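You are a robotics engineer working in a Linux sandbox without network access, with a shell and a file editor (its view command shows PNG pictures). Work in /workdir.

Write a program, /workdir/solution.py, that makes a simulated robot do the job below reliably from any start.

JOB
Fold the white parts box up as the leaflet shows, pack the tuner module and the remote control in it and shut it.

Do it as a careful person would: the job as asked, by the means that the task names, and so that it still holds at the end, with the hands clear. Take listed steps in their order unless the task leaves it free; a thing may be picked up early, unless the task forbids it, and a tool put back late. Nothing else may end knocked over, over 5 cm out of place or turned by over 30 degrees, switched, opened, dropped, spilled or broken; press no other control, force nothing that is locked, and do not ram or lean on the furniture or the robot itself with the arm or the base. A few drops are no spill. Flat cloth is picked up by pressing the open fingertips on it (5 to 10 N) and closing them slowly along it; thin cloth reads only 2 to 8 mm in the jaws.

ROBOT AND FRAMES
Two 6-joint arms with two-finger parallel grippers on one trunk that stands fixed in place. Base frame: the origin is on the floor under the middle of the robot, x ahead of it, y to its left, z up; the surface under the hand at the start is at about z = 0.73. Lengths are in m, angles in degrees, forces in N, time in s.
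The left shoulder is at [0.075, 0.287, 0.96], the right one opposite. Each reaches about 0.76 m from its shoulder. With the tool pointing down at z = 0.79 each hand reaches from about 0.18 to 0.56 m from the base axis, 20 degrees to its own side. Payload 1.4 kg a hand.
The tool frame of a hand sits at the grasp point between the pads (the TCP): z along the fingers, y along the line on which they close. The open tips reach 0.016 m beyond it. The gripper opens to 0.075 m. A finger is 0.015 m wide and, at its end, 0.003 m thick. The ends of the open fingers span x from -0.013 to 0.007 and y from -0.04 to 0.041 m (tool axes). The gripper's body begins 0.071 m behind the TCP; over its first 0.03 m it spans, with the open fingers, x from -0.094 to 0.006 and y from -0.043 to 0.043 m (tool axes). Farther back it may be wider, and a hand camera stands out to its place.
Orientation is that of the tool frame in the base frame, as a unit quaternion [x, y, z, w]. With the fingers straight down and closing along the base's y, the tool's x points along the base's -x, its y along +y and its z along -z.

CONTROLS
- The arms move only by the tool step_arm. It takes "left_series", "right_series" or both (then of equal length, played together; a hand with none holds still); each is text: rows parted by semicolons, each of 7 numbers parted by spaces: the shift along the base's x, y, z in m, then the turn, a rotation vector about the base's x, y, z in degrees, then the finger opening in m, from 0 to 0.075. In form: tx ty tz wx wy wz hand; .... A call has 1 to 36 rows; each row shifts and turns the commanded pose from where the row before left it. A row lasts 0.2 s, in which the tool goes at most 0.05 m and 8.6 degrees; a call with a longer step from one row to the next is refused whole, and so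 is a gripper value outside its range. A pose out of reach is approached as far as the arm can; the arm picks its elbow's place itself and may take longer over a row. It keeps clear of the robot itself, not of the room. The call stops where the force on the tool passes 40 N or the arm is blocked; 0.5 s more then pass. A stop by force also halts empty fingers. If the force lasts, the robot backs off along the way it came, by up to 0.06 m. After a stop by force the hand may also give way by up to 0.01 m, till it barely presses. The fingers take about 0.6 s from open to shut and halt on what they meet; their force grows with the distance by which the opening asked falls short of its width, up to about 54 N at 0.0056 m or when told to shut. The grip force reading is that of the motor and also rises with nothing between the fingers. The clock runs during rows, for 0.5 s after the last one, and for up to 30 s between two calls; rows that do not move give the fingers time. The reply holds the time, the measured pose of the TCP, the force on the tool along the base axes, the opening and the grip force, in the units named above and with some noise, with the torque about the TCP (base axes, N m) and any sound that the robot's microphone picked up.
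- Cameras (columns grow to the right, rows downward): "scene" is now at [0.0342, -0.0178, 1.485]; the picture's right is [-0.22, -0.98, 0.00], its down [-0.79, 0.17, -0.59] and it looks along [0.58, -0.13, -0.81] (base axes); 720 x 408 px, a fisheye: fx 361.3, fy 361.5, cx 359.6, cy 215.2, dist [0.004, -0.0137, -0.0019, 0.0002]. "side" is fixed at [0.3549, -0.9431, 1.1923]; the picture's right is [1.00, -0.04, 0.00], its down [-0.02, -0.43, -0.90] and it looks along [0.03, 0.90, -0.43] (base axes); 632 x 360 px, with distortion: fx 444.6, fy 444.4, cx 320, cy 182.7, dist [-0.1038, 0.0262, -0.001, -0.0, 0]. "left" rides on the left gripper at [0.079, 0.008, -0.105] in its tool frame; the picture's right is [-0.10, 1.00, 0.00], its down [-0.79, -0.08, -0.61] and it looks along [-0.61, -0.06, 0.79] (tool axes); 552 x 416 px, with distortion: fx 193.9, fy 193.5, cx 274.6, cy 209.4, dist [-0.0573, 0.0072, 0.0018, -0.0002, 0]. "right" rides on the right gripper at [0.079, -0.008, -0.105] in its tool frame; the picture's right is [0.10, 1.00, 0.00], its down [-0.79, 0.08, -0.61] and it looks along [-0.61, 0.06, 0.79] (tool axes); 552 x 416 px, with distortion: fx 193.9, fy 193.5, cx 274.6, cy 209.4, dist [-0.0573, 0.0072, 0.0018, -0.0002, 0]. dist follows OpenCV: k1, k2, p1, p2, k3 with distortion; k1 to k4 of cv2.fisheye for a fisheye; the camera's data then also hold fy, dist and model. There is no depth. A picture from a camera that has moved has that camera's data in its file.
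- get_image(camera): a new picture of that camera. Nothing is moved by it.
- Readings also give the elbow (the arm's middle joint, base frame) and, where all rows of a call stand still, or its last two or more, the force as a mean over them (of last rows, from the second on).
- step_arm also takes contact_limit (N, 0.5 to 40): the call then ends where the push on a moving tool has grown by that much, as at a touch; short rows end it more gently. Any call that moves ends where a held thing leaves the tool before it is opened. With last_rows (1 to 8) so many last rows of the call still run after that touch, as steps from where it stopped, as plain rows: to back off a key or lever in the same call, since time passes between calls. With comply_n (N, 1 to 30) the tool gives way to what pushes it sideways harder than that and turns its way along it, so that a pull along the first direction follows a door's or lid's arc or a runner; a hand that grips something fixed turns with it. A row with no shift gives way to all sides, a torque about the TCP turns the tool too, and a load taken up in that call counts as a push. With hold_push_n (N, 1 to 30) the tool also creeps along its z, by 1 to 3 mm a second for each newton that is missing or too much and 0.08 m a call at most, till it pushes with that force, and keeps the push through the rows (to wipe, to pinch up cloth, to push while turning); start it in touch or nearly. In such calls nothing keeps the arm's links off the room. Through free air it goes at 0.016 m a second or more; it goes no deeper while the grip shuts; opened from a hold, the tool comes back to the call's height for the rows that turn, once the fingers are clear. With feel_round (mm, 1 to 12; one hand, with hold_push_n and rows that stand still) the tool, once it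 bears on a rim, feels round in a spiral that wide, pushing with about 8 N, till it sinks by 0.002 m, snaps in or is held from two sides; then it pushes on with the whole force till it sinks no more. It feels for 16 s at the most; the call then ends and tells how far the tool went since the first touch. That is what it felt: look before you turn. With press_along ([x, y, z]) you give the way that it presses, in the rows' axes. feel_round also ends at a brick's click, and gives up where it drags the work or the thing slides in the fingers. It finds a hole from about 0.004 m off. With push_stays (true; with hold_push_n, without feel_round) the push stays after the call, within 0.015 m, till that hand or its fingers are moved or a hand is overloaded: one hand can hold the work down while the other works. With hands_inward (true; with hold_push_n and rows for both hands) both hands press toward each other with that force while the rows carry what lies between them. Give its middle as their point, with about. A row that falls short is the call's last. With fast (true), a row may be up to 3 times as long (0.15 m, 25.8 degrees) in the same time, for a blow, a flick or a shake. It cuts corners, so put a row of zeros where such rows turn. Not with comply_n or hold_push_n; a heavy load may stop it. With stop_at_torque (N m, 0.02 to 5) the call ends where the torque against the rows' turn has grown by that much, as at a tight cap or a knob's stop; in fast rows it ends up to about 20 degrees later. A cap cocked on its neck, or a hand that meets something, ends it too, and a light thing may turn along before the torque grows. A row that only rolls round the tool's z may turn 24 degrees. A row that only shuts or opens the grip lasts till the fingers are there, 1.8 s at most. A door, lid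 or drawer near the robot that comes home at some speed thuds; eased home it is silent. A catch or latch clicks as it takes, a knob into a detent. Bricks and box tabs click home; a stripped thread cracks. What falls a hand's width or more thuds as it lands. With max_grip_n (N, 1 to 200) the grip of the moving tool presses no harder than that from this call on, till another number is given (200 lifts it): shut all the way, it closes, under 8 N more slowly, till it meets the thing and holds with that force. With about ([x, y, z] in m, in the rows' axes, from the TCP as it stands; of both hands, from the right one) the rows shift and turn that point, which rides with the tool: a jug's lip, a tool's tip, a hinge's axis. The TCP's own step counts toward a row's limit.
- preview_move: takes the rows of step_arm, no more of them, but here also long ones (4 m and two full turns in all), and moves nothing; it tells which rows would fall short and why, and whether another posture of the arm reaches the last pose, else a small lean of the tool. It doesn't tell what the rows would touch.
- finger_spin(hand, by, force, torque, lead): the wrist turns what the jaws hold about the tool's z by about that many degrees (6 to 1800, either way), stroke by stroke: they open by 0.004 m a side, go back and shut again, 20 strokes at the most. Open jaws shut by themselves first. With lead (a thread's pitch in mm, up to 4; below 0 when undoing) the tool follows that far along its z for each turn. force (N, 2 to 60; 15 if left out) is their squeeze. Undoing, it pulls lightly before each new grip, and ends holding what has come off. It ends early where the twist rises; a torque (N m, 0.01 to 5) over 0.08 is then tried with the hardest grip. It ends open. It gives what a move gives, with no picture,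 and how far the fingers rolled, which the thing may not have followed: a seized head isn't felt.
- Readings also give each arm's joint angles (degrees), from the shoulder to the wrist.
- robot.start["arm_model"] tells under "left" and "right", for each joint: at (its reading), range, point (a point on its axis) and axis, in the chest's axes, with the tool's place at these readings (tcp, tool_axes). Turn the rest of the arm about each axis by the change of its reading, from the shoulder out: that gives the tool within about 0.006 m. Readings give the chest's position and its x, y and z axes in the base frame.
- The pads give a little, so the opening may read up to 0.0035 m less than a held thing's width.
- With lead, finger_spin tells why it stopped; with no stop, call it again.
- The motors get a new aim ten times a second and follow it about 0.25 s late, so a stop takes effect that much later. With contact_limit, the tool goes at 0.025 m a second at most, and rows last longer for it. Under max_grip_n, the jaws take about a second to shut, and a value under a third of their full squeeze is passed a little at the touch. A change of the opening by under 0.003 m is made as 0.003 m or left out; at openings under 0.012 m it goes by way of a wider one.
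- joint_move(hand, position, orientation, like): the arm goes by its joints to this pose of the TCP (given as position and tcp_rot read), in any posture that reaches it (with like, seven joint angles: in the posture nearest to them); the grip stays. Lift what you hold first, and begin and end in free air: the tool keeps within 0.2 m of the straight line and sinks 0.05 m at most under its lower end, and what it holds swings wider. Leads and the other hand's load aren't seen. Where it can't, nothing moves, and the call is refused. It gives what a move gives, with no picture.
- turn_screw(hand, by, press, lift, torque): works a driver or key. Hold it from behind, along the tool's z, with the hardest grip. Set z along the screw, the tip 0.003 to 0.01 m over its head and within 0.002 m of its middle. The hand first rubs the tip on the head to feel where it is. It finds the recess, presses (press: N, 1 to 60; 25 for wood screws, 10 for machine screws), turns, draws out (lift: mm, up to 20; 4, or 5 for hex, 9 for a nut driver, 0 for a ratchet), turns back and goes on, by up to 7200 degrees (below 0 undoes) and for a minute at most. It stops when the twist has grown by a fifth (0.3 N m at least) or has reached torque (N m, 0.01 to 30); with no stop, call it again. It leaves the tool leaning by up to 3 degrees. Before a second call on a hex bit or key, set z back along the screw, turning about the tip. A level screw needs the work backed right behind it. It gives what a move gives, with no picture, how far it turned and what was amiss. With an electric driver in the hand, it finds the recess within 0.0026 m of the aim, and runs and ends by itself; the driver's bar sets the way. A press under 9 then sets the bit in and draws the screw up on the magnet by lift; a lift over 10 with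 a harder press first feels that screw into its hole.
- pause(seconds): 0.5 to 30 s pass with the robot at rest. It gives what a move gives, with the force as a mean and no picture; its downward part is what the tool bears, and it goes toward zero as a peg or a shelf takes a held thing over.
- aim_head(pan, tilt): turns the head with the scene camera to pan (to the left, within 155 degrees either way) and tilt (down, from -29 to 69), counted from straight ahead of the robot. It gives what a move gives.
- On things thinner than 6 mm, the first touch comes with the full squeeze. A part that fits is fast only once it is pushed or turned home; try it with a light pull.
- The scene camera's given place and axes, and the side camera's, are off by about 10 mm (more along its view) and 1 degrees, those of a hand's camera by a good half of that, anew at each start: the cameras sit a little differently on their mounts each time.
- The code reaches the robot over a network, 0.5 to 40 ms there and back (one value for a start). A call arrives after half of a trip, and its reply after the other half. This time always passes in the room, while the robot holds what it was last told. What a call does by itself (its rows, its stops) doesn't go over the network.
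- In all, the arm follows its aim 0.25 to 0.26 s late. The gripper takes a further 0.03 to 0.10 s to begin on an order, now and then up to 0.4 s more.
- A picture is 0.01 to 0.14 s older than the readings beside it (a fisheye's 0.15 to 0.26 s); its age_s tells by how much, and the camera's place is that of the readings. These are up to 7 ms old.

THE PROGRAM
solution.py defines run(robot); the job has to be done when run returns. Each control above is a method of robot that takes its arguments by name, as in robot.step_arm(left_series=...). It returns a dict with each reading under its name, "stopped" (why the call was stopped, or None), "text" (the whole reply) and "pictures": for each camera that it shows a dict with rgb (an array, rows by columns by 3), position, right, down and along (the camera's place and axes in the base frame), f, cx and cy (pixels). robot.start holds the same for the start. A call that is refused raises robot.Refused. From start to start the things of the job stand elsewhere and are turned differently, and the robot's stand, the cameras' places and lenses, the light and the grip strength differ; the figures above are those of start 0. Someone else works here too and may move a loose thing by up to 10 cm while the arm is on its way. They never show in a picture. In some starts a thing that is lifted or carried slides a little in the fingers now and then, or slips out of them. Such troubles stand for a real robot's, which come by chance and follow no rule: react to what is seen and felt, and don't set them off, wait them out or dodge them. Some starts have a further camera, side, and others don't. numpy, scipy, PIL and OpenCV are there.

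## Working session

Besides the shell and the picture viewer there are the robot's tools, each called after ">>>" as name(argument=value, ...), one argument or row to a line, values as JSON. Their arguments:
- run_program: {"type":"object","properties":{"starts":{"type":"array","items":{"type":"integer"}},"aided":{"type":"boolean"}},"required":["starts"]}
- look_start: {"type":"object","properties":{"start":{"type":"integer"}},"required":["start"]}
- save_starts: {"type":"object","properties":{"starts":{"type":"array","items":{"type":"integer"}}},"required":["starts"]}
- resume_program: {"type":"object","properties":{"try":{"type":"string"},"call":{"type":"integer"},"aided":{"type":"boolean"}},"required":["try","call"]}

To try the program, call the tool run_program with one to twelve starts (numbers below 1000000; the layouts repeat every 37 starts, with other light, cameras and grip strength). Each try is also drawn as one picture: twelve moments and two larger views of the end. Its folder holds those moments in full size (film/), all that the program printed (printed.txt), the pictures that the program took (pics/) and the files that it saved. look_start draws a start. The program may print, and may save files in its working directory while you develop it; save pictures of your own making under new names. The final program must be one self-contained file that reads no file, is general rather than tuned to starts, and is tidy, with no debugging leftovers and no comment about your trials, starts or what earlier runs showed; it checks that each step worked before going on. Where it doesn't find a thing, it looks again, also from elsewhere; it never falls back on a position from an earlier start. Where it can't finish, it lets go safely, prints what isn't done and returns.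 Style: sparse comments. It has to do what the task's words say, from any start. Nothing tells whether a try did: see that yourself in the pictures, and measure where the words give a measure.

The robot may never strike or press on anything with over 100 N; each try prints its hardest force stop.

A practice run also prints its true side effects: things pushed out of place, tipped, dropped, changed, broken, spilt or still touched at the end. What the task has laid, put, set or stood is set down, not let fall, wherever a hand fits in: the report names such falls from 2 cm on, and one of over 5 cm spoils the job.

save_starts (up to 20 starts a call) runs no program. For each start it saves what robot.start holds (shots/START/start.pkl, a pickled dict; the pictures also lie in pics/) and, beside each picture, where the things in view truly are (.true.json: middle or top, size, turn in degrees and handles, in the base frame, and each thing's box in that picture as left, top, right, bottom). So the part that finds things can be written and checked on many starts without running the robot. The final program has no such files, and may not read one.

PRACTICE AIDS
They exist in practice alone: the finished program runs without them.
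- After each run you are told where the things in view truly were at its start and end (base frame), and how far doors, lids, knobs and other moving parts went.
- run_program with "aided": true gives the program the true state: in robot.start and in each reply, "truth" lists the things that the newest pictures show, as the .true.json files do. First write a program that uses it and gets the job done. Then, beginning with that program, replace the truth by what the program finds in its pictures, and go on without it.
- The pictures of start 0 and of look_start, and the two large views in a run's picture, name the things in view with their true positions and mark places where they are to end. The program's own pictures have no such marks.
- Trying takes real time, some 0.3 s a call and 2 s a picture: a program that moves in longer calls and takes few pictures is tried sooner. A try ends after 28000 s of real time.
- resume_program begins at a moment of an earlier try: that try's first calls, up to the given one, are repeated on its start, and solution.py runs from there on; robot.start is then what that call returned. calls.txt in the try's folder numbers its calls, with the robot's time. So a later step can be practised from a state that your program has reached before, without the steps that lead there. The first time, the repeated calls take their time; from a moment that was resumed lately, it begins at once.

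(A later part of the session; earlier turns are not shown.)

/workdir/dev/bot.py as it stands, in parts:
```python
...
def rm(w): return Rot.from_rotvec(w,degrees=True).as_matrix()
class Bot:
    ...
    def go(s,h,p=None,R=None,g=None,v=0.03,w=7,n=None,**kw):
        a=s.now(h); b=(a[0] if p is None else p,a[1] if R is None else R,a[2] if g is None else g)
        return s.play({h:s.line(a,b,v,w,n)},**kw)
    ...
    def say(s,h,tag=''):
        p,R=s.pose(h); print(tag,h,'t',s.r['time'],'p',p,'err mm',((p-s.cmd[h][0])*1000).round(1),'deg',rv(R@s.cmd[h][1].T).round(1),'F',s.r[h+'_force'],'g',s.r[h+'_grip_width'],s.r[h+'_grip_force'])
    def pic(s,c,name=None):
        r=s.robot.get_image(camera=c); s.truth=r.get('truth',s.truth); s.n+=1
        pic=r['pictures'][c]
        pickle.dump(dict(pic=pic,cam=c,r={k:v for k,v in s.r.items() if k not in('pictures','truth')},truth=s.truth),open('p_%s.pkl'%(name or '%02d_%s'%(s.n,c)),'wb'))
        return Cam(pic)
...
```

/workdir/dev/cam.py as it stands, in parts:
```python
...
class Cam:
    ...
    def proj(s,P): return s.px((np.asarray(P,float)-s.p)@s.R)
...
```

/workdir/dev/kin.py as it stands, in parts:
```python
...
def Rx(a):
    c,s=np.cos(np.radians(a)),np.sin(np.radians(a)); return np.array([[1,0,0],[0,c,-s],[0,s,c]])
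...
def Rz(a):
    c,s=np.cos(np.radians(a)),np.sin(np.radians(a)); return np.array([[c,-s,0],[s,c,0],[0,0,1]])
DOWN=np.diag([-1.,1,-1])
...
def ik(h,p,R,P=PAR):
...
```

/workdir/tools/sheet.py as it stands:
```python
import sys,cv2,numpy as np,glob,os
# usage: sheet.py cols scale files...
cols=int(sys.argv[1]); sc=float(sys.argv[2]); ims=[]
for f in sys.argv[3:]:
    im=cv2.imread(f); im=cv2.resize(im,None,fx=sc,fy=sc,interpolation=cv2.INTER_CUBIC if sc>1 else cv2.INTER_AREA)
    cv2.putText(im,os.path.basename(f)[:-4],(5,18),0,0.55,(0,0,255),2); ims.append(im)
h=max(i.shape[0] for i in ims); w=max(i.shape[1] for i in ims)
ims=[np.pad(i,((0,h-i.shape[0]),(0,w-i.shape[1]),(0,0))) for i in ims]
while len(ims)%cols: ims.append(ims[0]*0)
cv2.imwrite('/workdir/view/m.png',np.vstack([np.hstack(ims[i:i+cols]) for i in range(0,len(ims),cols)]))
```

View /workdir/view/a.png

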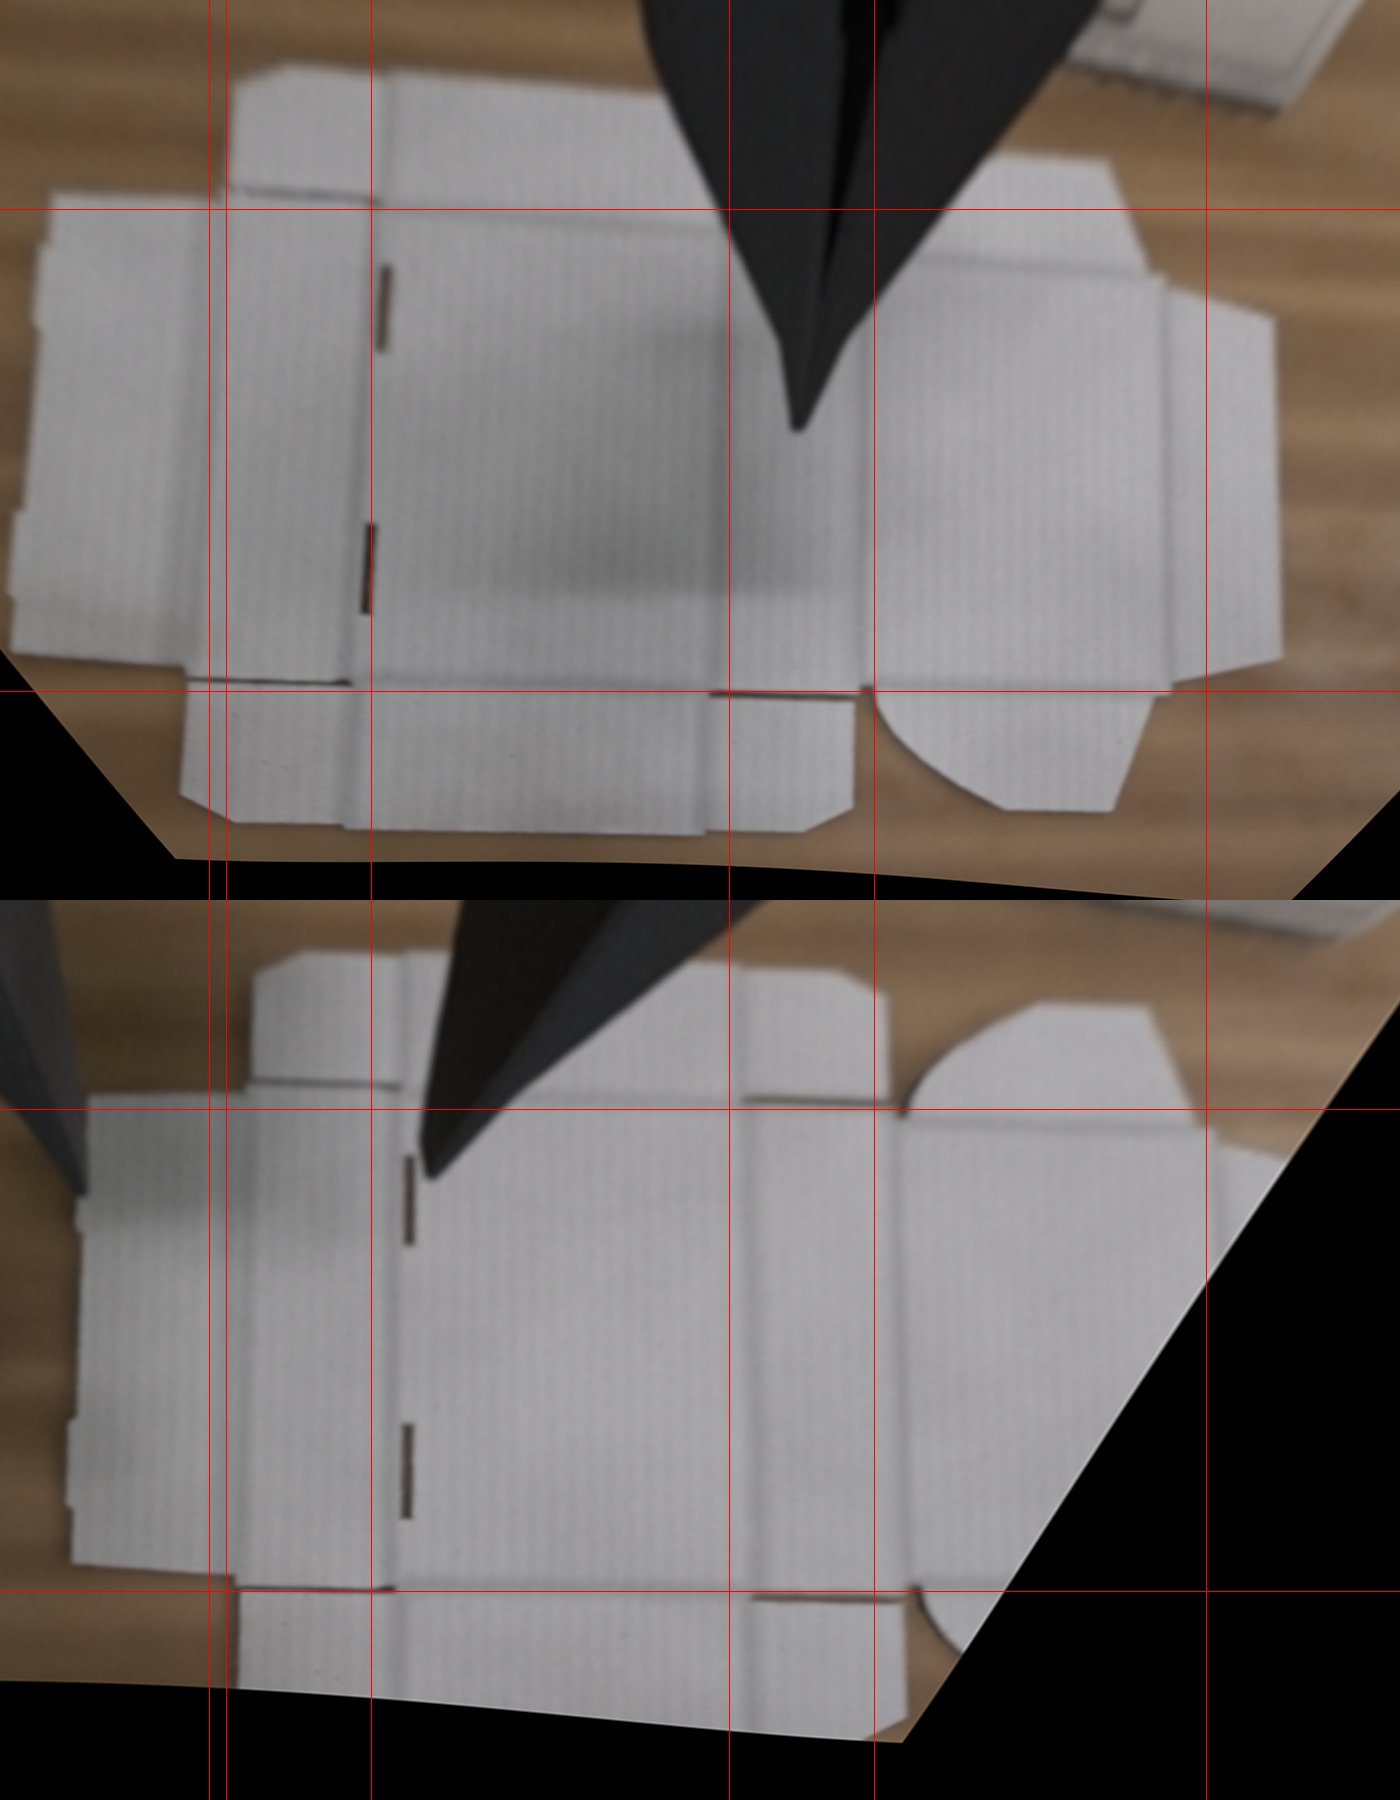

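```bash
cd /workdir; python3 - <<'E'
import numpy as np,cv2
np.set_printoptions(precision=1,suppress=True)
src=np.float32([(380,205),(352,682),(710,690),(1172,689),(1165,275),(188,678),(230,188),(868,694)])
dst=np.float32([(-96.5,-71.5),(96.5,-71.5),(96.5,71.5),(92,262.6),(-92,262.6),(96.5,-129.5),(-96.5,-129.5),(95,131)])
Hm,_=cv2.findHomography(src,dst)
f=lambda p:cv2.perspectiveTransform(np.float32(p)[None],Hm)[0]
print(f(src)-dst)
P={'inner corners':[(52,191),(12,652)],'inner root':[(222,200),(186,668)],'tabs':[(40,246),(34,322),(16,512),(9,594)],'slot1':[(383,266),(392,266),(376,352),(386,352)],'slot2':[(367,523),(377,523),(360,613),(370,613)],
'fear L':[(230,184),(236,86),(285,65),(388,72)],'fear R':[(188,682),(181,794),(235,822),(345,824)],'side R':[(345,828),(704,834)],'bear R':[(706,830),(804,831),(853,807),(855,701),(710,697)],'back':[(860,694),(862,686),(873,686)],
'wing R':[(875,697),(883,719),(905,745),(950,780),(1005,810),(1113,811),(1154,697)],'wing L':[(1108,161),(1147,273)],'flap':[(1173,681),(1283,657),(1274,318),(1168,287)]}
for k,v in P.items(): print(k,f(v).tolist().__repr__() and [tuple(np.round(x,1).tolist()) for x in f(v).astype(float)])
E
```

```text
[[ 0.8 -0.1]
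 [ 0.2  1.6]
 [-0.3 -3.5]
 [-1.4  0.6]
 [ 0.7  0. ]
 [ 0.3 -0.1]
 [-1.4  0.1]
 [ 1.1  1.4]]
inner corners [(-91.1, -194.9), (88.9, -192.2)]
inner root [(-92.7, -132.0), (93.1, -130.6)]
tabs [(-68.5, -197.1), (-38.0, -196.4), (36.1, -195.9), (67.3, -195.3)]
slot1 [(-70.2, -68.9), (-70.5, -65.4), (-34.5, -69.3), (-34.7, -65.5)]
slot2 [(34.5, -68.3), (34.4, -64.6), (70.0, -68.7), (69.8, -64.9)]
fear L [(-99.6, -129.5), (-140.9, -130.4), (-151.7, -112.3), (-152.8, -72.1)]
fear R [(98.3, -129.5), (140.1, -128.6), (150.2, -108.7), (150.5, -68.9)]
side R [(152.0, -68.8), (152.9, 67.5)]
bear R [(151.3, 68.2), (151.3, 107.3), (141.6, 127.1), (99.1, 127.1), (99.0, 68.1)]
back [(96.2, 129.1), (92.9, 129.9), (92.8, 134.5)]
wing R [(97.2, 135.4), (106.1, 138.8), (116.4, 148.1), (130.2, 167.1), (141.9, 190.3), (141.7, 236.6), (94.2, 255.1)]
wing L [(-141.9, 236.7), (-91.6, 254.3)]
flap [(87.2, 263.6), (75.6, 313.7), (-75.3, 313.4), (-85.9, 263.9)]
```

```bash
cd /workdir; cat > dev/model.py <<'E'
import numpy as np
from kin import *
from scipy.spatial.transform import Rotation as Rot
T=0.003
G=dict(side=154.7,sidey=70.0,ear0=99.2,ear1=153.0,eary=127.2,chx=143.0,chy=107.5,inx0=93.0,inx1=90.5,iny=193.0,tab=196.0,tab0=37.0,tab1=68.0,
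       lidx=92.0,w0=135.0,wx=142.0,wy0=190.3,wy1=236.6,wy2=255.0,wa=138.8,wb=148.1,wc=167.1,fx0=87.0,fx1=75.5,fy=313.0,sl0=35.0,sl1=70.0,sly0=68.8,sly1=65.0,wall=96.5)
def panels(g=G):
    def sym(p): return p+[(-x,y) for x,y in p[::-1]]
    P={}
    def add(n,par,piv,ax,poly):
        p=np.array(poly,float)/1000
        if np.sum(p[:,0]*np.roll(p[:,1],-1)-p[:,1]*np.roll(p[:,0],-1))<0: p=p[::-1]
        P[n]=(par,np.array([*piv,T*500])/1000,np.array([*ax,0.]),np.c_[p,np.full(len(p),T/2)])
    add('base',None,(0,0),(1,0),sym([(96.5,-71.5),(96.5,71.5)]))
    add('front',"base",(0,-71.5),(-1,0),sym([(g['wall'],-129.6),(g['wall'],-71.5)]))
    add('top','front',(0,-129.6),(-1,0),sym([(g['inx0'],-136.4),(g['inx0'],-129.6)]))
    add('inner','top',(0,-136.4),(-1,0),sym([(g['tab0'],-g['iny']),(g['tab0'],-g['tab']),(g['tab1'],-g['tab']),(g['tab1'],-g['iny']),(g['inx1'],-g['iny']),(g['inx0'],-136.4)]))
    add('back','base',(0,71.5),(1,0),sym([(g['wall'],71.5),(g['wall'],129.7)]))
    add('lid','back',(0,129.7),(1,0),sym([(g['lidx'],129.7),(g['lidx'],262.6)]))
    add('flap','lid',(0,262.6),(1,0),sym([(g['fx0'],262.6),(g['fx1'],g['fy'])]))
    for s,n in((1,'R'),(-1,'L')):
        m=lambda p:[(s*x,y) for x,y in p]
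        add('side'+n,'base',(s*96.5,0),(0,-s),m([(96.5,-68.3),(g['side'],-68.3),(g['side'],68.3),(96.5,68.3)]))
        for t,e in((-1,'fear'),(1,'bear')):
            add(e+n,'side'+n,(s*126,t*68.3),(t,0),m([(g['ear0'],t*68.3),(g['ear1'],t*68.3),(g['ear1'],t*g['chy']),(g['chx'],t*g['eary']),(g['ear0'],t*g['eary'])]))
        add('wing'+n,'lid',(s*92,196),(0,-s),m([(92,g['w0']),(106,g['wa']),(116.4,g['wb']),(130,g['wc']),(g['wx'],g['wy0']),(g['wx'],g['wy1']),(92,g['wy2'])]))
    return P
PANELS=panels()
def frames(ang,P=PANELS):
    F={}
    for n,(par,piv,ax,poly) in P.items():
        if par is None: F[n]=(np.eye(3),np.zeros(3)); continue
        R=Rot.from_rotvec(ax*np.radians(ang.get(n,0.0))).as_matrix(); Rp,tp=F[par]
        F[n]=(Rp@R,Rp@(piv-R@piv)+tp)
    return F
NAMES={'front wall':'front','wall top':'top','inner wall':'inner','back wall':'back','lid':'lid','lid flap':'flap','right side':'sideR','left side':'sideL','right front ear':'fearR','left front ear':'fearL','right back ear':'bearR','left back ear':'bearL','right lid wing':'wingR','left lid wing':'wingL'}
def inside(poly,q):
    a=poly[:,None,:2]; b=np.roll(poly,-1,0)[:,None,:2]; x,y=q[None,:,0],q[None,:,1]
    c=((a[...,1]>y)!=(b[...,1]>y))&(x<(b[...,0]-a[...,0])*(y-a[...,1])/(b[...,1]-a[...,1]+1e-15)+a[...,0])
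    return c.sum(0)%2==1
def outline(P,step=0.005):
    """points on the free edges: flat position, outward normal, panel"""
    out=[]
    for n,(par,piv,ax,poly) in P.items():
        for i,(a,b) in enumerate(zip(poly,np.roll(poly,-1,0))):
            L=np.linalg.norm(b-a); k=int(round(np.linalg.norm(PANELS[n][3][(i+1)%len(poly)]-PANELS[n][3][i])/step))
            if k<1: continue
            t=(np.arange(k)+0.5)/k; d=(b-a)/L
            for u in t: out.append((a+(b-a)*u,np.array([d[1],-d[0],0]),n))
    return out
E
cat > dev/flatfit.py <<'E'
from bot import *
from model import *
import cv2
from scipy.ndimage import map_coordinates
def samples(P):
    o=outline(P); return np.array([a for a,b,c in o]),np.array([b for a,b,c in o])
p0,n0=samples(PANELS)
FREE=~np.any([inside(v[3],p0+n0*0.007) for v in PANELS.values()],0)
def feat(rgb):
    f=cv2.GaussianBlur(rgb.astype(np.float32),(0,0),0.7)
    return f
def sil(p,n,eye):
    q=p.copy(); q[:,2]=np.where(((eye-p)*n).sum(1)>0,0,T); return q
def measure(c,f,p,n,rng):
    """c: camera in the box frame"""
    q=sil(p,n,c.p); u=c.proj(q); t=c.proj(q+np.cross([0,0,1],n)*1e-3)-u; o=c.proj(q+n*1e-3)-u
    t/=np.linalg.norm(t,axis=1)[:,None]+1e-9; m=np.c_[t[:,1],-t[:,0]]; m*=np.sign((m*o).sum(1))[:,None]
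    s=np.arange(-rng-3,rng+3.01,0.5); xy=u[:,None]+m[:,None]*s[None,:,None]
    h,w=f.shape[:2]; ok=(xy[...,0].min(1)>0)&(xy[...,0].max(1)<w-1)&(xy[...,1].min(1)>0)&(xy[...,1].max(1)<h-1)&((q-c.p)@c.R[:,2]>0.02)
    V=np.stack([map_coordinates(f[...,k],[xy[...,1],xy[...,0]],order=1) for k in range(3)],-1)
    chroma=(V[...,0]-V[...,2])/(V[...,0]+V[...,2]+10); B=V[...,2]
    gB=(B[:,:-2]-B[:,2:])[:,5:-5]
    a=np.stack([V[:,:-12],V[:,12:]]); ch=np.stack([chroma[:,:-12],chroma[:,12:]])
    good=(ch[1]-ch[0]>0.08)&(a[0,...,2]>a[1,...,2]*1.2)
    sc=np.where(good,gB,0); i=sc.argmax(1); r=np.arange(len(p)); ok&=(sc[r,i]>2)&(i>0)&(i<sc.shape[1]-1); i=np.clip(i,1,sc.shape[1]-2)
    y0,y1,y2=gB[r,i-1],gB[r,i],gB[r,i+1]; off=s[6:-6][i]+0.5*np.clip(0.5*(y0-y2)/np.minimum(y0-2*y1+y2,-1e-6),-1,1)
    return ok,u+m*off[:,None],m
import copy
def moved(c,x):
    d=copy.copy(c); d.p=c.p+x[:3]; d.R=rm(x[3:6])@c.R
    if len(x)>6: d.fx=c.fx*(1+x[6]); d.fy=c.fy*(1+x[6])
    return d
from scipy.optimize import least_squares
def fit(c,rngs=(25,18,12,8,5,3,2,2),focal=False):
    f=feat(c.rgb); p,n=p0[FREE],n0[FREE]; x=np.zeros(7 if focal else 6); c0=c
    for rng in rngs:
        ok,tgt,m=measure(c,f,p,n,rng); q=sil(p,n,c.p)[ok]
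        sg=np.array([.02]*3+[4]*3+[0.03])[:len(x)]
        res=lambda x:np.r_[((moved(c0,x).proj(q)-tgt[ok])*m[ok]).sum(1),x/sg*0.5]
        r=least_squares(res,x,loss='cauchy',f_scale=max(0.4,rng/5),x_scale=sg); x=r.x; c=moved(c0,x)
    e=r.fun[:-len(x)]
    return c,x,ok,tgt,m,e
def tobox(c,cen,yaw):
    d=copy.copy(c); d.p=(c.p-[cen[0],cen[1],0.73])@Rz(yaw); d.R=Rz(yaw).T@c.R; return d
E
python3 - <<'E'
import sys; sys.path.insert(0,'/workdir/dev')
from flatfit import *
import glob
S=[]
for s in range(37):
    d=pickle.load(open(f'shots/{s}/start.pkl','rb')); b=json.load(open(f'shots/{s}/pics/000_scene.true.json'))['things'][0]
    for h in ('left','right','scene','side'):
        c=tobox(Cam(d['pictures'][h]),b['centre'],b['yaw'])
        try: c1,x,ok,tgt,m,e=fit(c,focal=False)
        except Exception as ex: continue
        if (np.abs(e)<0.7).sum()>130:
            if h in H: print(s,h,ok.sum(),(np.abs(e)<0.7).sum(),np.median(np.abs(e)).round(2),(Rz(b['yaw'])@x[:3]*1000).round(1),(Rz(b['yaw'])@x[3:6]).round(1),x[6:])
            S.append((s,h,c1))
pickle.dump(S,open('view/S.pkl','wb'))
E
```

```text
0 left 303 297 0.15 [  5.9  -5.8 -18.6] [ 1.7 -0.8  1.4] []
0 right 263 248 0.15 [ 3.4 -3.9  6.6] [-1.5  1.6  2.5] []
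1 left 292 279 0.15 [-2.1 -1.7  9. ] [-0.1  0.8  1.8] []
1 right 256 242 0.15 [ 4.6 -6.8  9.1] [-2.9  1.5  0. ] []
2 left 173 162 0.11 [-5.3  4.9 -1. ] [-1.2 -0.2 -0.4] []
2 right 238 229 0.13 [-8.1 16.  -4.9] [ 0.2 -2.9  0.7] []
3 left 209 199 0.11 [-18.5  18.    0.2] [ 2.4 -4.2  1.3] []
3 right 157 150 0.15 [ 8.1 -0.8 -9.3] [ 1.3  2.8 -1.3] []
4 left 280 274 0.14 [ 7.   2.  -1.6] [ 3.   0.6 -2.5] []
4 right 283 272 0.19 [-9.4  6.1  3.6] [-0.5  0.  -6.9] []
5 left 255 232 0.18 [-4.   7.2  1.8] [-0.7 -3.   0.9] []
5 right 309 297 0.16 [ -5.3   1.9 -12.5] [ 1.8 -2.4  1.8] []
6 left 295 283 0.14 [-2.6  4.4 -8. ] [ 0.1 -3.1  0.5] []
6 right 153 150 0.1 [-6.1 -1.  -5. ] [-1.  -0.9 -2.3] []
7 left 309 284 0.18 [-3.7  4.   6.9] [1.1 0.7 0.9] []
7 right 305 298 0.17 [-11.2  -5.9   1.8] [-0.3 -1.8  4.4] []
8 left 271 258 0.13 [-4.3  5.  11.2] [ 0.8  0.3 -1.9] []
8 right 180 179 0.1 [ -8.   -3.3 -10.4] [-0.7 -1.9 -2.9] []
9 left 271 268 0.12 [-13.3   1.    8.1] [ 1.1 -2.1  1.4] []
9 right 268 261 0.12 [-2.2  5.7  1.8] [-1.4  1.  -1.6] []
10 left 313 295 0.17 [ -1.1   7.  -19.8] [-3.2 -3.2 -0.3] []
10 right 268 242 0.17 [11.2  1.7  5.9] [1.8 5.  2.4] []
11 left 268 251 0.12 [-10.8   6.1  -7.9] [ 0.3 -1.6  0.5] []
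11 right 188 174 0.15 [-0.5 -9.3 -4.3] [ 1.1 -0.6  0. ] []
12 left 262 231 0.14 [ -5.4   1.7 -12. ] [-0.2 -2.5 -1.7] []
12 right 168 153 0.21 [-7.3 -6.3  5.8] [ 0.  -0.1  2.2] []
13 left 289 265 0.17 [-1.7 -3.8  5.9] [-0.3  2.   4.8] []
13 right 263 261 0.12 [-3.7 -6.9 10.5] [ 1.9  2.2 -0.7] []
14 left 268 264 0.19 [ -7.3  -7.9 -10.2] [-2.4 -1.8  2.2] []
14 right 260 229 0.13 [  0.1   5.  -11.1] [-1.6 -2.6  0.3] []
15 left 251 247 0.14 [-8.7 13.  -1.4] [-1.5 -1.6 -1.5] []
15 right 268 263 0.2 [ 8.8 -1.8 -3.2] [-3.7  1.1  0.6] []
16 left 304 290 0.18 [-13.1 -12.1  -2.3] [-0.1 -3.   4.9] []
16 right 279 274 0.13 [ 2.2  2.3 -3.2] [-0.6  1.3 -1. ] []
17 left 302 272 0.24 [ 17.7   4.6 -10.6] [ 0.2  2.3 -1.5] []
17 right 268 249 0.15 [  6.5   1.5 -20.5] [0.8 0.7 0.2] []
18 left 239 220 0.12 [-8.6  4.2  6.7] [ 1.4  0.6 -1.3] []
18 right 227 218 0.14 [-8.9  2.2  5.7] [-0.9 -1.5 -1.2] []
19 left 296 291 0.15 [-1.5  5.1  1.7] [ 0.6  2.1 -2.6] []
19 right 275 254 0.15 [ 0.3 -5.3 -0.4] [1.1 0.7 0.6] []
20 left 261 250 0.12 [-7.8 -0.1  1.2] [ 2.1 -0.9 -0.9] []
20 right 272 260 0.16 [-4.2  2.6 -4.2] [-0.6 -1.5 -0.3] []
21 left 307 277 0.19 [ 1.8 -4.3 -0.3] [ 0.2 -1.6 -1.3] []
21 right 282 272 0.14 [ 9.6  2.6 -5.4] [-2.6  1.  -1.2] []
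22 left 301 283 0.16 [-5.9  2.2 -3.2] [-0.8 -2.   2.1] []
22 right 152 141 0.16 [6.3 2.3 1.4] [ 1.4  0.9 -0.8] []
23 left 300 284 0.17 [7.2 2.  8.2] [-1.6  3.8  1.7] []
23 right 308 277 0.16 [  0.2   2.8 -12.4] [ 1.4 -1.2  3.2] []
24 left 278 262 0.12 [-9.   6.7  1.8] [ 0.3 -2.2  0.9] []
24 right 295 279 0.15 [-1.   8.2 -2. ] [-0.8  0.3 -2.4] []
25 left 246 226 0.17 [-12.6  -2.4  -6.1] [-3.3 -4.  -1.5] []
25 right 292 262 0.18 [ 4.7 -2.3  7.7] [-2.2  2.1  1.3] []
26 left 300 271 0.2 [-4.2 -2.5 -7.9] [-0.6 -4.5  0.2] []
26 right 299 286 0.13 [2.2 5.9 3.1] [ 3.1  2.3 -2. ] []
27 left 297 287 0.16 [ 2.5  3.1 -5.8] [ 2.8 -0.8 -0.3] []
27 right 297 279 0.15 [-3.2 -1.   4.4] [ 0.8  0.5 -0.9] []
28 left 256 251 0.12 [ 7.1  3.2 -3.6] [-4.2 -1.7 -0.7] []
28 right 145 138 0.17 [-0.4  3.2 -7.7] [ 0.4 -0.8 -1.4] []
29 left 284 277 0.16 [ -7.   -3.1 -11.5] [-2.4 -4.8  1.1] []
29 right 265 260 0.12 [  8.9  -0.3 -11.9] [-2.4  0.2 -0.9] []
30 left 272 264 0.13 [ 5.7  6.8 -6.8] [-1.1  0.2 -0.4] []
30 right 229 214 0.13 [-1.3 -3.6  4.3] [ 2.7  0.4 -0.1] []
31 left 303 281 0.2 [ 9.4 -1.8 -9.5] [ 0.9  0.6 -2.1] []
31 right 302 271 0.17 [ 1.   5.5 -8.7] [-1.5 -0.5 -3. ] []
32 left 292 286 0.16 [-11.   -0.4  -1.4] [-0.2 -0.4 -0.1] []
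32 right 201 192 0.14 [ 5.1 -6.  -1.7] [-1.9  0.8  5. ] []
33 left 233 211 0.18 [-13.9   4.5  -0.3] [-0.1 -4.   1.9] []
33 right 169 160 0.14 [12.7  3.   3.4] [1.6 3.7 2.1] []
34 left 242 233 0.22 [ -7.7 -13.    4.3] [-1.9 -1.4  3.8] []
34 right 244 221 0.13 [13.   5.5 -6.7] [-4.1 -0.9 -0.5] []
35 left 265 259 0.12 [ 3.   4.  -6.8] [ 0.2  0.2 -1.9] []
35 right 298 269 0.19 [ 7.6  6.8 -4.6] [-4.   4.7 -2.7] []
36 left 259 255 0.15 [-6.6 -0.6  2.9] [-0.4 -1.8  2.5] []
36 right 204 180 0.19 [ 9.1 -6.4 -6.2] [-4.1  0.   2.3] []
```

```bash
cd /workdir; time python3 - <<'E'
import sys; sys.path.insert(0,'/workdir/dev')
from flatfit import *
import flatfit
S=pickle.load(open('view/S.pkl','rb'))
S=[x for x in S if x[1] in H]
keys=['side','ear1','eary','chx','chy','inx0','inx1','iny','tab','w0','wx','wy0','wy1','wy2','wa','wb','wc','fx0','fx1','fy']
g=dict(G)
for it in range(3):
    p,n=samples(panels(g)); p=p[FREE]; n=n[FREE]
    dP={k:(samples(panels({**g,k:g[k]+0.1}))[0][FREE]-p)*10 for k in keys}
    Hs=np.eye(len(keys)+1)*1.0; bs=np.zeros(len(keys)+1); fs=[]
    for i,(s,h,c) in enumerate(S):
        ok,tgt,m=measure(c,feat(c.rgb),p,n,2); q=sil(p,n,c.p)[ok]; tgt=tgt[ok]; m=m[ok]
        r=least_squares(lambda x:((moved(c,x).proj(q)-tgt)*m).sum(1),np.zeros(7),loss='cauchy',f_scale=0.4,x_scale=[.02]*3+[4]*3+[.03])
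        c=moved(c,r.x); S[i]=(s,h,c); fs.append(c.fx/193.9-1)
        e=((c.proj(q)-tgt)*m).sum(1); w=1/np.sqrt(1+(e/0.4)**2)
        Jc=np.array([((moved(c,np.eye(7)[k]*1e-5).proj(q)-c.proj(q))*m).sum(1)/1e-5 for k in range(7)]).T*w[:,None]
        Jg=np.array([((c.proj(q+dP[k][ok]*0.01)-c.proj(q))*m).sum(1)/0.01 for k in keys]+[np.ones(len(q))]).T*w[:,None]
        Q,_=np.linalg.qr(Jc); Jg=Jg-Q@(Q.T@Jg)
        Hs+=Jg.T@Jg; bs-=Jg.T@(e*w)
    Hs[0,0]+=1e6; Hs[keys.index('iny'),keys.index('iny')]+=1e3
    d=np.linalg.solve(Hs,bs)
    for k,v in zip(keys,d): g[k]=round(g[k]+v,2)
    print({k:float(g[k]) for k in keys},d[-1],np.mean(fs),np.std(fs))
print([(s,h[0],round(float(f),3)) for (s,h,c),f in zip(S,fs)])
E
```

```text
{'side': 154.7, 'ear1': 152.84, 'eary': 128.17, 'chx': 142.75, 'chy': 107.84, 'inx0': 93.85, 'inx1': 91.01, 'iny': 192.99, 'tab': 195.7, 'w0': 134.56, 'wx': 142.07, 'wy0': 190.72, 'wy1': 236.44, 'wy2': 256.14, 'wa': 139.64, 'wb': 148.59, 'wc': 167.18, 'fx0': 87.53, 'fx1': 75.62, 'fy': 312.36} -0.31574588615341614 0.004607121849832398 0.013508455256739911
{'side': 154.7, 'ear1': 152.82, 'eary': 128.39, 'chx': 142.65, 'chy': 108.02, 'inx0': 93.98, 'inx1': 91.08, 'iny': 192.98, 'tab': 195.66, 'w0': 134.37, 'wx': 142.08, 'wy0': 190.85, 'wy1': 236.41, 'wy2': 256.34, 'wa': 139.96, 'wb': 148.7, 'wc': 167.2, 'fx0': 87.63, 'fx1': 75.62, 'fy': 312.26} -0.28139075525003227 0.004209969645213945 0.009128230040748428
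{'side': 154.7, 'ear1': 152.82, 'eary': 128.44, 'chx': 142.62, 'chy': 108.04, 'inx0': 93.99, 'inx1': 91.09, 'iny': 192.97, 'tab': 195.66, 'w0': 134.27, 'wx': 142.07, 'wy0': 190.92, 'wy1': 236.4, 'wy2': 256.38, 'wa': 140.06, 'wb': 148.75, 'wc': 167.21, 'fx0': 87.63, 'fx1': 75.61, 'fy': 312.23} -0.28294629217933603 0.00448148035552082 0.008054511187475062
[(0, 'l', 0.005), (0, 'r', 0.006), (1, 'l', 0.007), (1, 'r', 0.004), (2, 'l', 0.01), (2, 'r', 0.007), (3, 'l', 0.004), (3, 'r', 0.015), (4, 'l', 0.007), (4, 'r', 0.006), (5, 'l', 0.007), (5, 'r', -0.008), (6, 'l', 0.007), (6, 'r', 0.04), (7, 'l', 0.003), (7, 'r', 0.002), (8, 'l', 0.002), (8, 'r', 0.009), (9, 'l', 0.01), (9, 'r', -0.005), (10, 'l', 0.01), (10, 'r', 0.001), (11, 'l', -0.002), (11, 'r', 0.003), (12, 'l', 0.004), (12, 'r', -0.021), (13, 'l', 0.011), (13, 'r', 0.005), (14, 'l', 0.009), (14, 'r', 0.004), (15, 'l', 0.003), (15, 'r', 0.008), (16, 'l', 0.009), (16, 'r', 0.002), (17, 'l', 0.003), (17, 'r', 0.002), (18, 'l', -0.0), (18, 'r', -0.007), (19, 'l', 0.003), (19, 'r', -0.001), (20, 'l', 0.003), (20, 'r', 0.006), (21, 'l', 0.005), (21, 'r', 0.005), (22, 'l', -0.002), (22, 'r', -0.017), (23, 'l', 0.007), (23, 'r', 0.005), (24, 'l', 0.01), (24, 'r', 0.005), (25, 'l', 0.006), (25, 'r', 0.003), (26, 'l', 0.005), (26, 'r', 0.002), (27, 'l', 0.007), (27, 'r', 0.002), (28, 'l', 0.031), (28, 'r', -0.008), (29, 'l', 0.006), (29, 'r', 0.002), (30, 'l', 0.003), (30, 'r', -0.011), (31, 'l', 0.007), (31, 'r', 0.002), (32, 'l', 0.009), (32, 'r', 0.001), (33, 'l', 0.009), (33, 'r', 0.001), (34, 'l', 0.006), (34, 'r', 0.005), (35, 'l', -0.003), (35, 'r', 0.015), (36, 'l', 0.017), (36, 'r', 0.005)]
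real	0m5.243s
user	0m4.186s
sys	0m0.553s
```

```bash
cd /workdir; python3 - <<'E'
import re
s=open('dev/model.py').read()
a=s.index('G=dict('); b=s.index('def panels')
s=s[:a]+"""G=dict(side=154.7,sidey=70.0,ear0=99.2,ear1=152.8,eary=128.4,chx=142.6,chy=108.0,inx0=94.0,inx1=91.1,iny=193.0,tab=195.7,tab0=37.0,tab1=68.0,
       lidx=92.0,w0=134.3,wx=142.1,wy0=190.9,wy1=236.4,wy2=256.4,wa=140.1,wb=148.8,wc=167.2,fx0=87.6,fx1=75.6,fy=312.2,sl0=35.0,sl1=70.0,sly0=68.8,sly1=65.0,wall=96.5)
"""+s[b:]
open('dev/model.py','w').write(s)
s=open('dev/flatfit.py').read()
s=s.replace("off=s[6:-6][i]+","off=0.28+s[6:-6][i]+")
open('dev/flatfit.py','w').write(s)
E
cat > solution.py <<'E'
import sys; sys.path.insert(0,'/workdir/dev')
from bot import *
def run(robot):
    b=Bot(robot)
    b.go('left',[0.35,0.35,0.98],DOWN)
    b.go('right',[0.4,-0.3,0.95],DOWN)
    b.go('left',[0.40,-0.02,0.98],Rz(15)@DOWN) if 0 else None
    R=Rx(85)@DOWN
    b.go('right',[0.36,-0.05,0.86],R,g=0.0); b.say('right')
    b.go('left',[0.40,0.05,0.93],Rz(-20)@DOWN); b.say('left')
    for a in (0,-45,-90,45,90):
        b.go('right',[0.33,0.04,0.85],R@Rz(a)); b.say('right'); b.pic('left'); b.pic('side'); b.pic('scene')
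        if a in(0,-90):
            b.go('right',g=0.075); b.pic('left'); b.go('right',g=0)
E
python3 - <<'E'
import sys; sys.path.insert(0,'/workdir/dev')
from bot import *
for a in (0,-45,-90,45,90): print(ik('right',[0.33,0.04,0.85],Rx(85)@DOWN@Rz(a)))
print(ik('left',[0.40,0.05,0.93],Rz(-20)@DOWN))
E
```

```text
[ 29.0807  51.902  128.3999 -80.0978  29.4704  81.0935]
[ 30.4964  44.1115 132.8807 -77.2108  30.8646  36.5823]
[ 33.4642  39.3632 139.9041 -80.2519  33.7926  -7.5115]
[ 29.7242  58.7408 128.6041 -87.338   30.1038 126.3208]
[ 32.3167  61.8008 133.3703 -95.8768  32.6597 172.1553]
[34.8006 47.3221 49.3699 83.308  90.     14.8006]
```

```bash
cd /workdir; sed -i 's/for a in (0,-45,-90,45,90):/for a in (0,-45,-90,-135,-180):/' solution.py; python3 - <<'E'
import sys; sys.path.insert(0,'/workdir/dev')
from bot import *
for a in (-135,-180): print(ik('right',[0.33,0.04,0.85],Rx(85)@DOWN@Rz(a)))
E
sed -i 's/\[0.40,0.05,0.93\],Rz(-20)@DOWN/[0.42,0.07,0.92],Rz(0)@Ry(-10)@DOWN/; s/\[0.36,-0.05,0.86\]/[0.33,-0.05,0.86]/; s/\[0.33,0.04,0.85\]/[0.33,0.04,0.87]/' solution.py
```

```text
[ 36.5892  41.7868 145.5128 -88.9496  36.8819 -51.696 ]
[ 37.6935  50.7892 145.7437 -98.3899  37.9748 -96.4354]
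```

>>> run_program(
  starts=[21],
  aided=true,
)

```text
start 21: the program ran to its end; ended at 23 s after 30 calls; force stops 0; side effects: none; picture: runs/005_start21/film.png
truly, at the start (base frame, m): white parts box middle [0.43, -0.006, 0.731], turned 179.0 degrees; tuner module middle [0.43, 0.393, 0.738], turned -161.0 degrees; white parts box inside top [0.43, -0.008, 0.733], turned 179.0 degrees; remote control middle [0.33, -0.397, 0.738], turned 53.0 degrees; white parts box wall top middle [0.432, 0.127, 0.731], turned to -0.0 degrees (shut 90.0, open 0.0); white parts box inner wall middle [0.432, 0.159, 0.731], turned to -0.0 degrees (shut 90.0, open 0.0); white parts box front wall middle [0.431, 0.095, 0.731], turned to -0.0 degrees (shut 90.0, open 0.0); white parts box right front ear middle [0.306, 0.093, 0.731], turned to -0.0 degrees (shut 90.0, open 0.0); white parts box right back ear middle [0.304, -0.102, 0.731], turned to 0.0 degrees (shut 90.0, open 0.0); white parts box right lid wing middle [0.314, -0.204, 0.731], turned to 0.0 degrees (shut 90.0, open 0.0); white parts box right side middle [0.304, -0.005, 0.731], turned to -0.0 degrees (shut 90.0, open 0.0); white parts box back wall middle [0.429, -0.107, 0.731], turned to -0.0 degrees (shut 90.0, open 0.0); white parts box lid middle [0.428, -0.202, 0.731], turned to -0.0 degrees (shut 90.0, open 0.0); white parts box left front ear middle [0.557, 0.09, 0.731], turned to -0.0 degrees (shut 90.0, open 0.0); white parts box lid flap middle [0.427, -0.293, 0.731], turned to -0.0 degrees (shut 90.0, open 0.0); white parts box left side middle [0.556, -0.007, 0.731], turned to 0.0 degrees (shut 90.0, open 0.0)
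truly, at the end (base frame, m): white parts box middle [0.43, -0.006, 0.731], turned 179.0 degrees; tuner module middle [0.43, 0.393, 0.738], turned -161.0 degrees; white parts box inside top [0.43, -0.008, 0.733], turned 179.0 degrees; remote control middle [0.33, -0.397, 0.738], turned 53.0 degrees; white parts box right side middle [0.304, -0.005, 0.731], turned to -0.0 degrees (shut 90.0, open 0.0); white parts box right front ear middle [0.306, 0.093, 0.731], turned to -0.0 degrees (shut 90.0, open 0.0); white parts box front wall middle [0.431, 0.095, 0.731], turned to -0.0 degrees (shut 90.0, open 0.0); white parts box wall top middle [0.432, 0.127, 0.731], turned to -0.0 degrees (shut 90.0, open 0.0); white parts box right back ear middle [0.304, -0.102, 0.731], turned to 0.0 degrees (shut 90.0, open 0.0); white parts box inner wall middle [0.432, 0.159, 0.731], turned to -0.0 degrees (shut 90.0, open 0.0); white parts box back wall middle [0.429, -0.107, 0.731], turned to -0.0 degrees (shut 90.0, open 0.0); white parts box left front ear middle [0.557, 0.09, 0.731], turned to -0.0 degrees (shut 90.0, open 0.0); white parts box left side middle [0.556, -0.007, 0.731], turned to 0.0 degrees (shut 90.0, open 0.0); white parts box right lid wing middle [0.314, -0.204, 0.731], turned to 0.0 degrees (shut 90.0, open 0.0); white parts box lid middle [0.428, -0.202, 0.731], turned to -0.0 degrees (shut 90.0, open 0.0); white parts box left back ear middle [0.555, -0.105, 0.731], turned to 0.0 degrees (shut 90.0, open 0.0)
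truly, parts that move: white parts box wall top turns from 90 (shut) to 0 (open) degrees: -0 at the start, -0 to -0 on the way, -0 at the end; white parts box inner wall turns from 90 (shut) to 0 (open) degrees: -0 at the start, -0 to -0 on the way, -0 at the end; white parts box front wall turns from 90 (shut) to 0 (open) degrees: -0 at the start, -0 to -0 on the way, -0 at the end; white parts box right front ear turns from 90 (shut) to 0 (open) degrees: -0 at the start, -0 to -0 on the way, -0 at the end; white parts box right back ear turns from 90 (shut) to 0 (open) degrees: 0 at the start, 0 to 0 on the way, 0 at the end; white parts box right lid wing turns from 90 (shut) to 0 (open) degrees: 0 at the start, 0 to 0 on the way, 0 at the end; white parts box right side turns from 90 (shut) to 0 (open) degrees: -0 at the start, -0 to -0 on the way, -0 at the end; white parts box back wall turns from 90 (shut) to 0 (open) degrees: -0 at the start, -0 to -0 on the way, -0 at the end
 right t 7.2 p [ 0.3354 -0.0502  0.8617] err mm [ 5.4 -0.2  1.7] deg [-0.3 -1.1 -1.2] F [2.4, -1.0, 0.4] g 0.0 42.1
 left t 9.7 p [0.4164 0.0729 0.9218] err mm [-3.6  2.9  1.8] deg [-0.6  0.2 -0.2] F [-6.4, 4.1, -1.6] g 0.075 0.1
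 right t 11.1 p [0.3282 0.0387 0.8717] err mm [-1.8 -1.3  1.7] deg [0.1 0.1 0.1] F [-3.0, -3.0, 4.2] g 0.0 42.1
 right t 15.3 p [0.3308 0.0393 0.867 ] err mm [ 0.8 -0.7 -3. ] deg [ 0.   0.7 -0.1] F [1.9, 1.5, -3.8] g 0.0 42.5
 right t 17.3 p [0.3303 0.0388 0.866 ] err mm [ 0.3 -1.2 -4. ] deg [-0.4  0.7  0.2] F [3.8, -0.2, -6.0] g 0.0 42.2
 right t 21.6 p [0.3321 0.0401 0.874 ] err mm [2.1 0.1 4. ] deg [ 0.4  0.3 -0. ] F [0.7, -0.2, 3.5] g 0.0 42.2
!! unreachable right -6.2278321611994585 [ 37.6935  44.8651 147.5058 -94.2278  37.9748 -96.4354]
   >> ['right hand out of reach, approached as far as the arm can: row 5 (row 5: joint 4 at its end (1 is at the shoulder); short by 0.002 m and 3.0 degrees)']
 right t 23.2 p [0.3323 0.0406 0.8751] err mm [0. 0. 0.] deg [0. 0. 0.] F [2.1, 0.5, 5.0] g 0.0 41.7
```

```bash
cd /workdir/runs/005_start21/pics; ls *.png | tr '\n' ' '; python3 ../../../tools/sheet.py 3 1.2 $(ls *_left.png | tail -7) $(ls *_scene.png | sed -n '2p;4p')
```

```text
000_left.png 000_right.png 000_scene.png 000_side.png 007_left.png 008_side.png 009_scene.png 011_left.png 014_left.png 015_side.png 016_scene.png 018_left.png 019_side.png 020_scene.png 022_left.png 025_left.png 026_side.png 027_scene.png 029_left.png 030_side.png 031_scene.png 
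```

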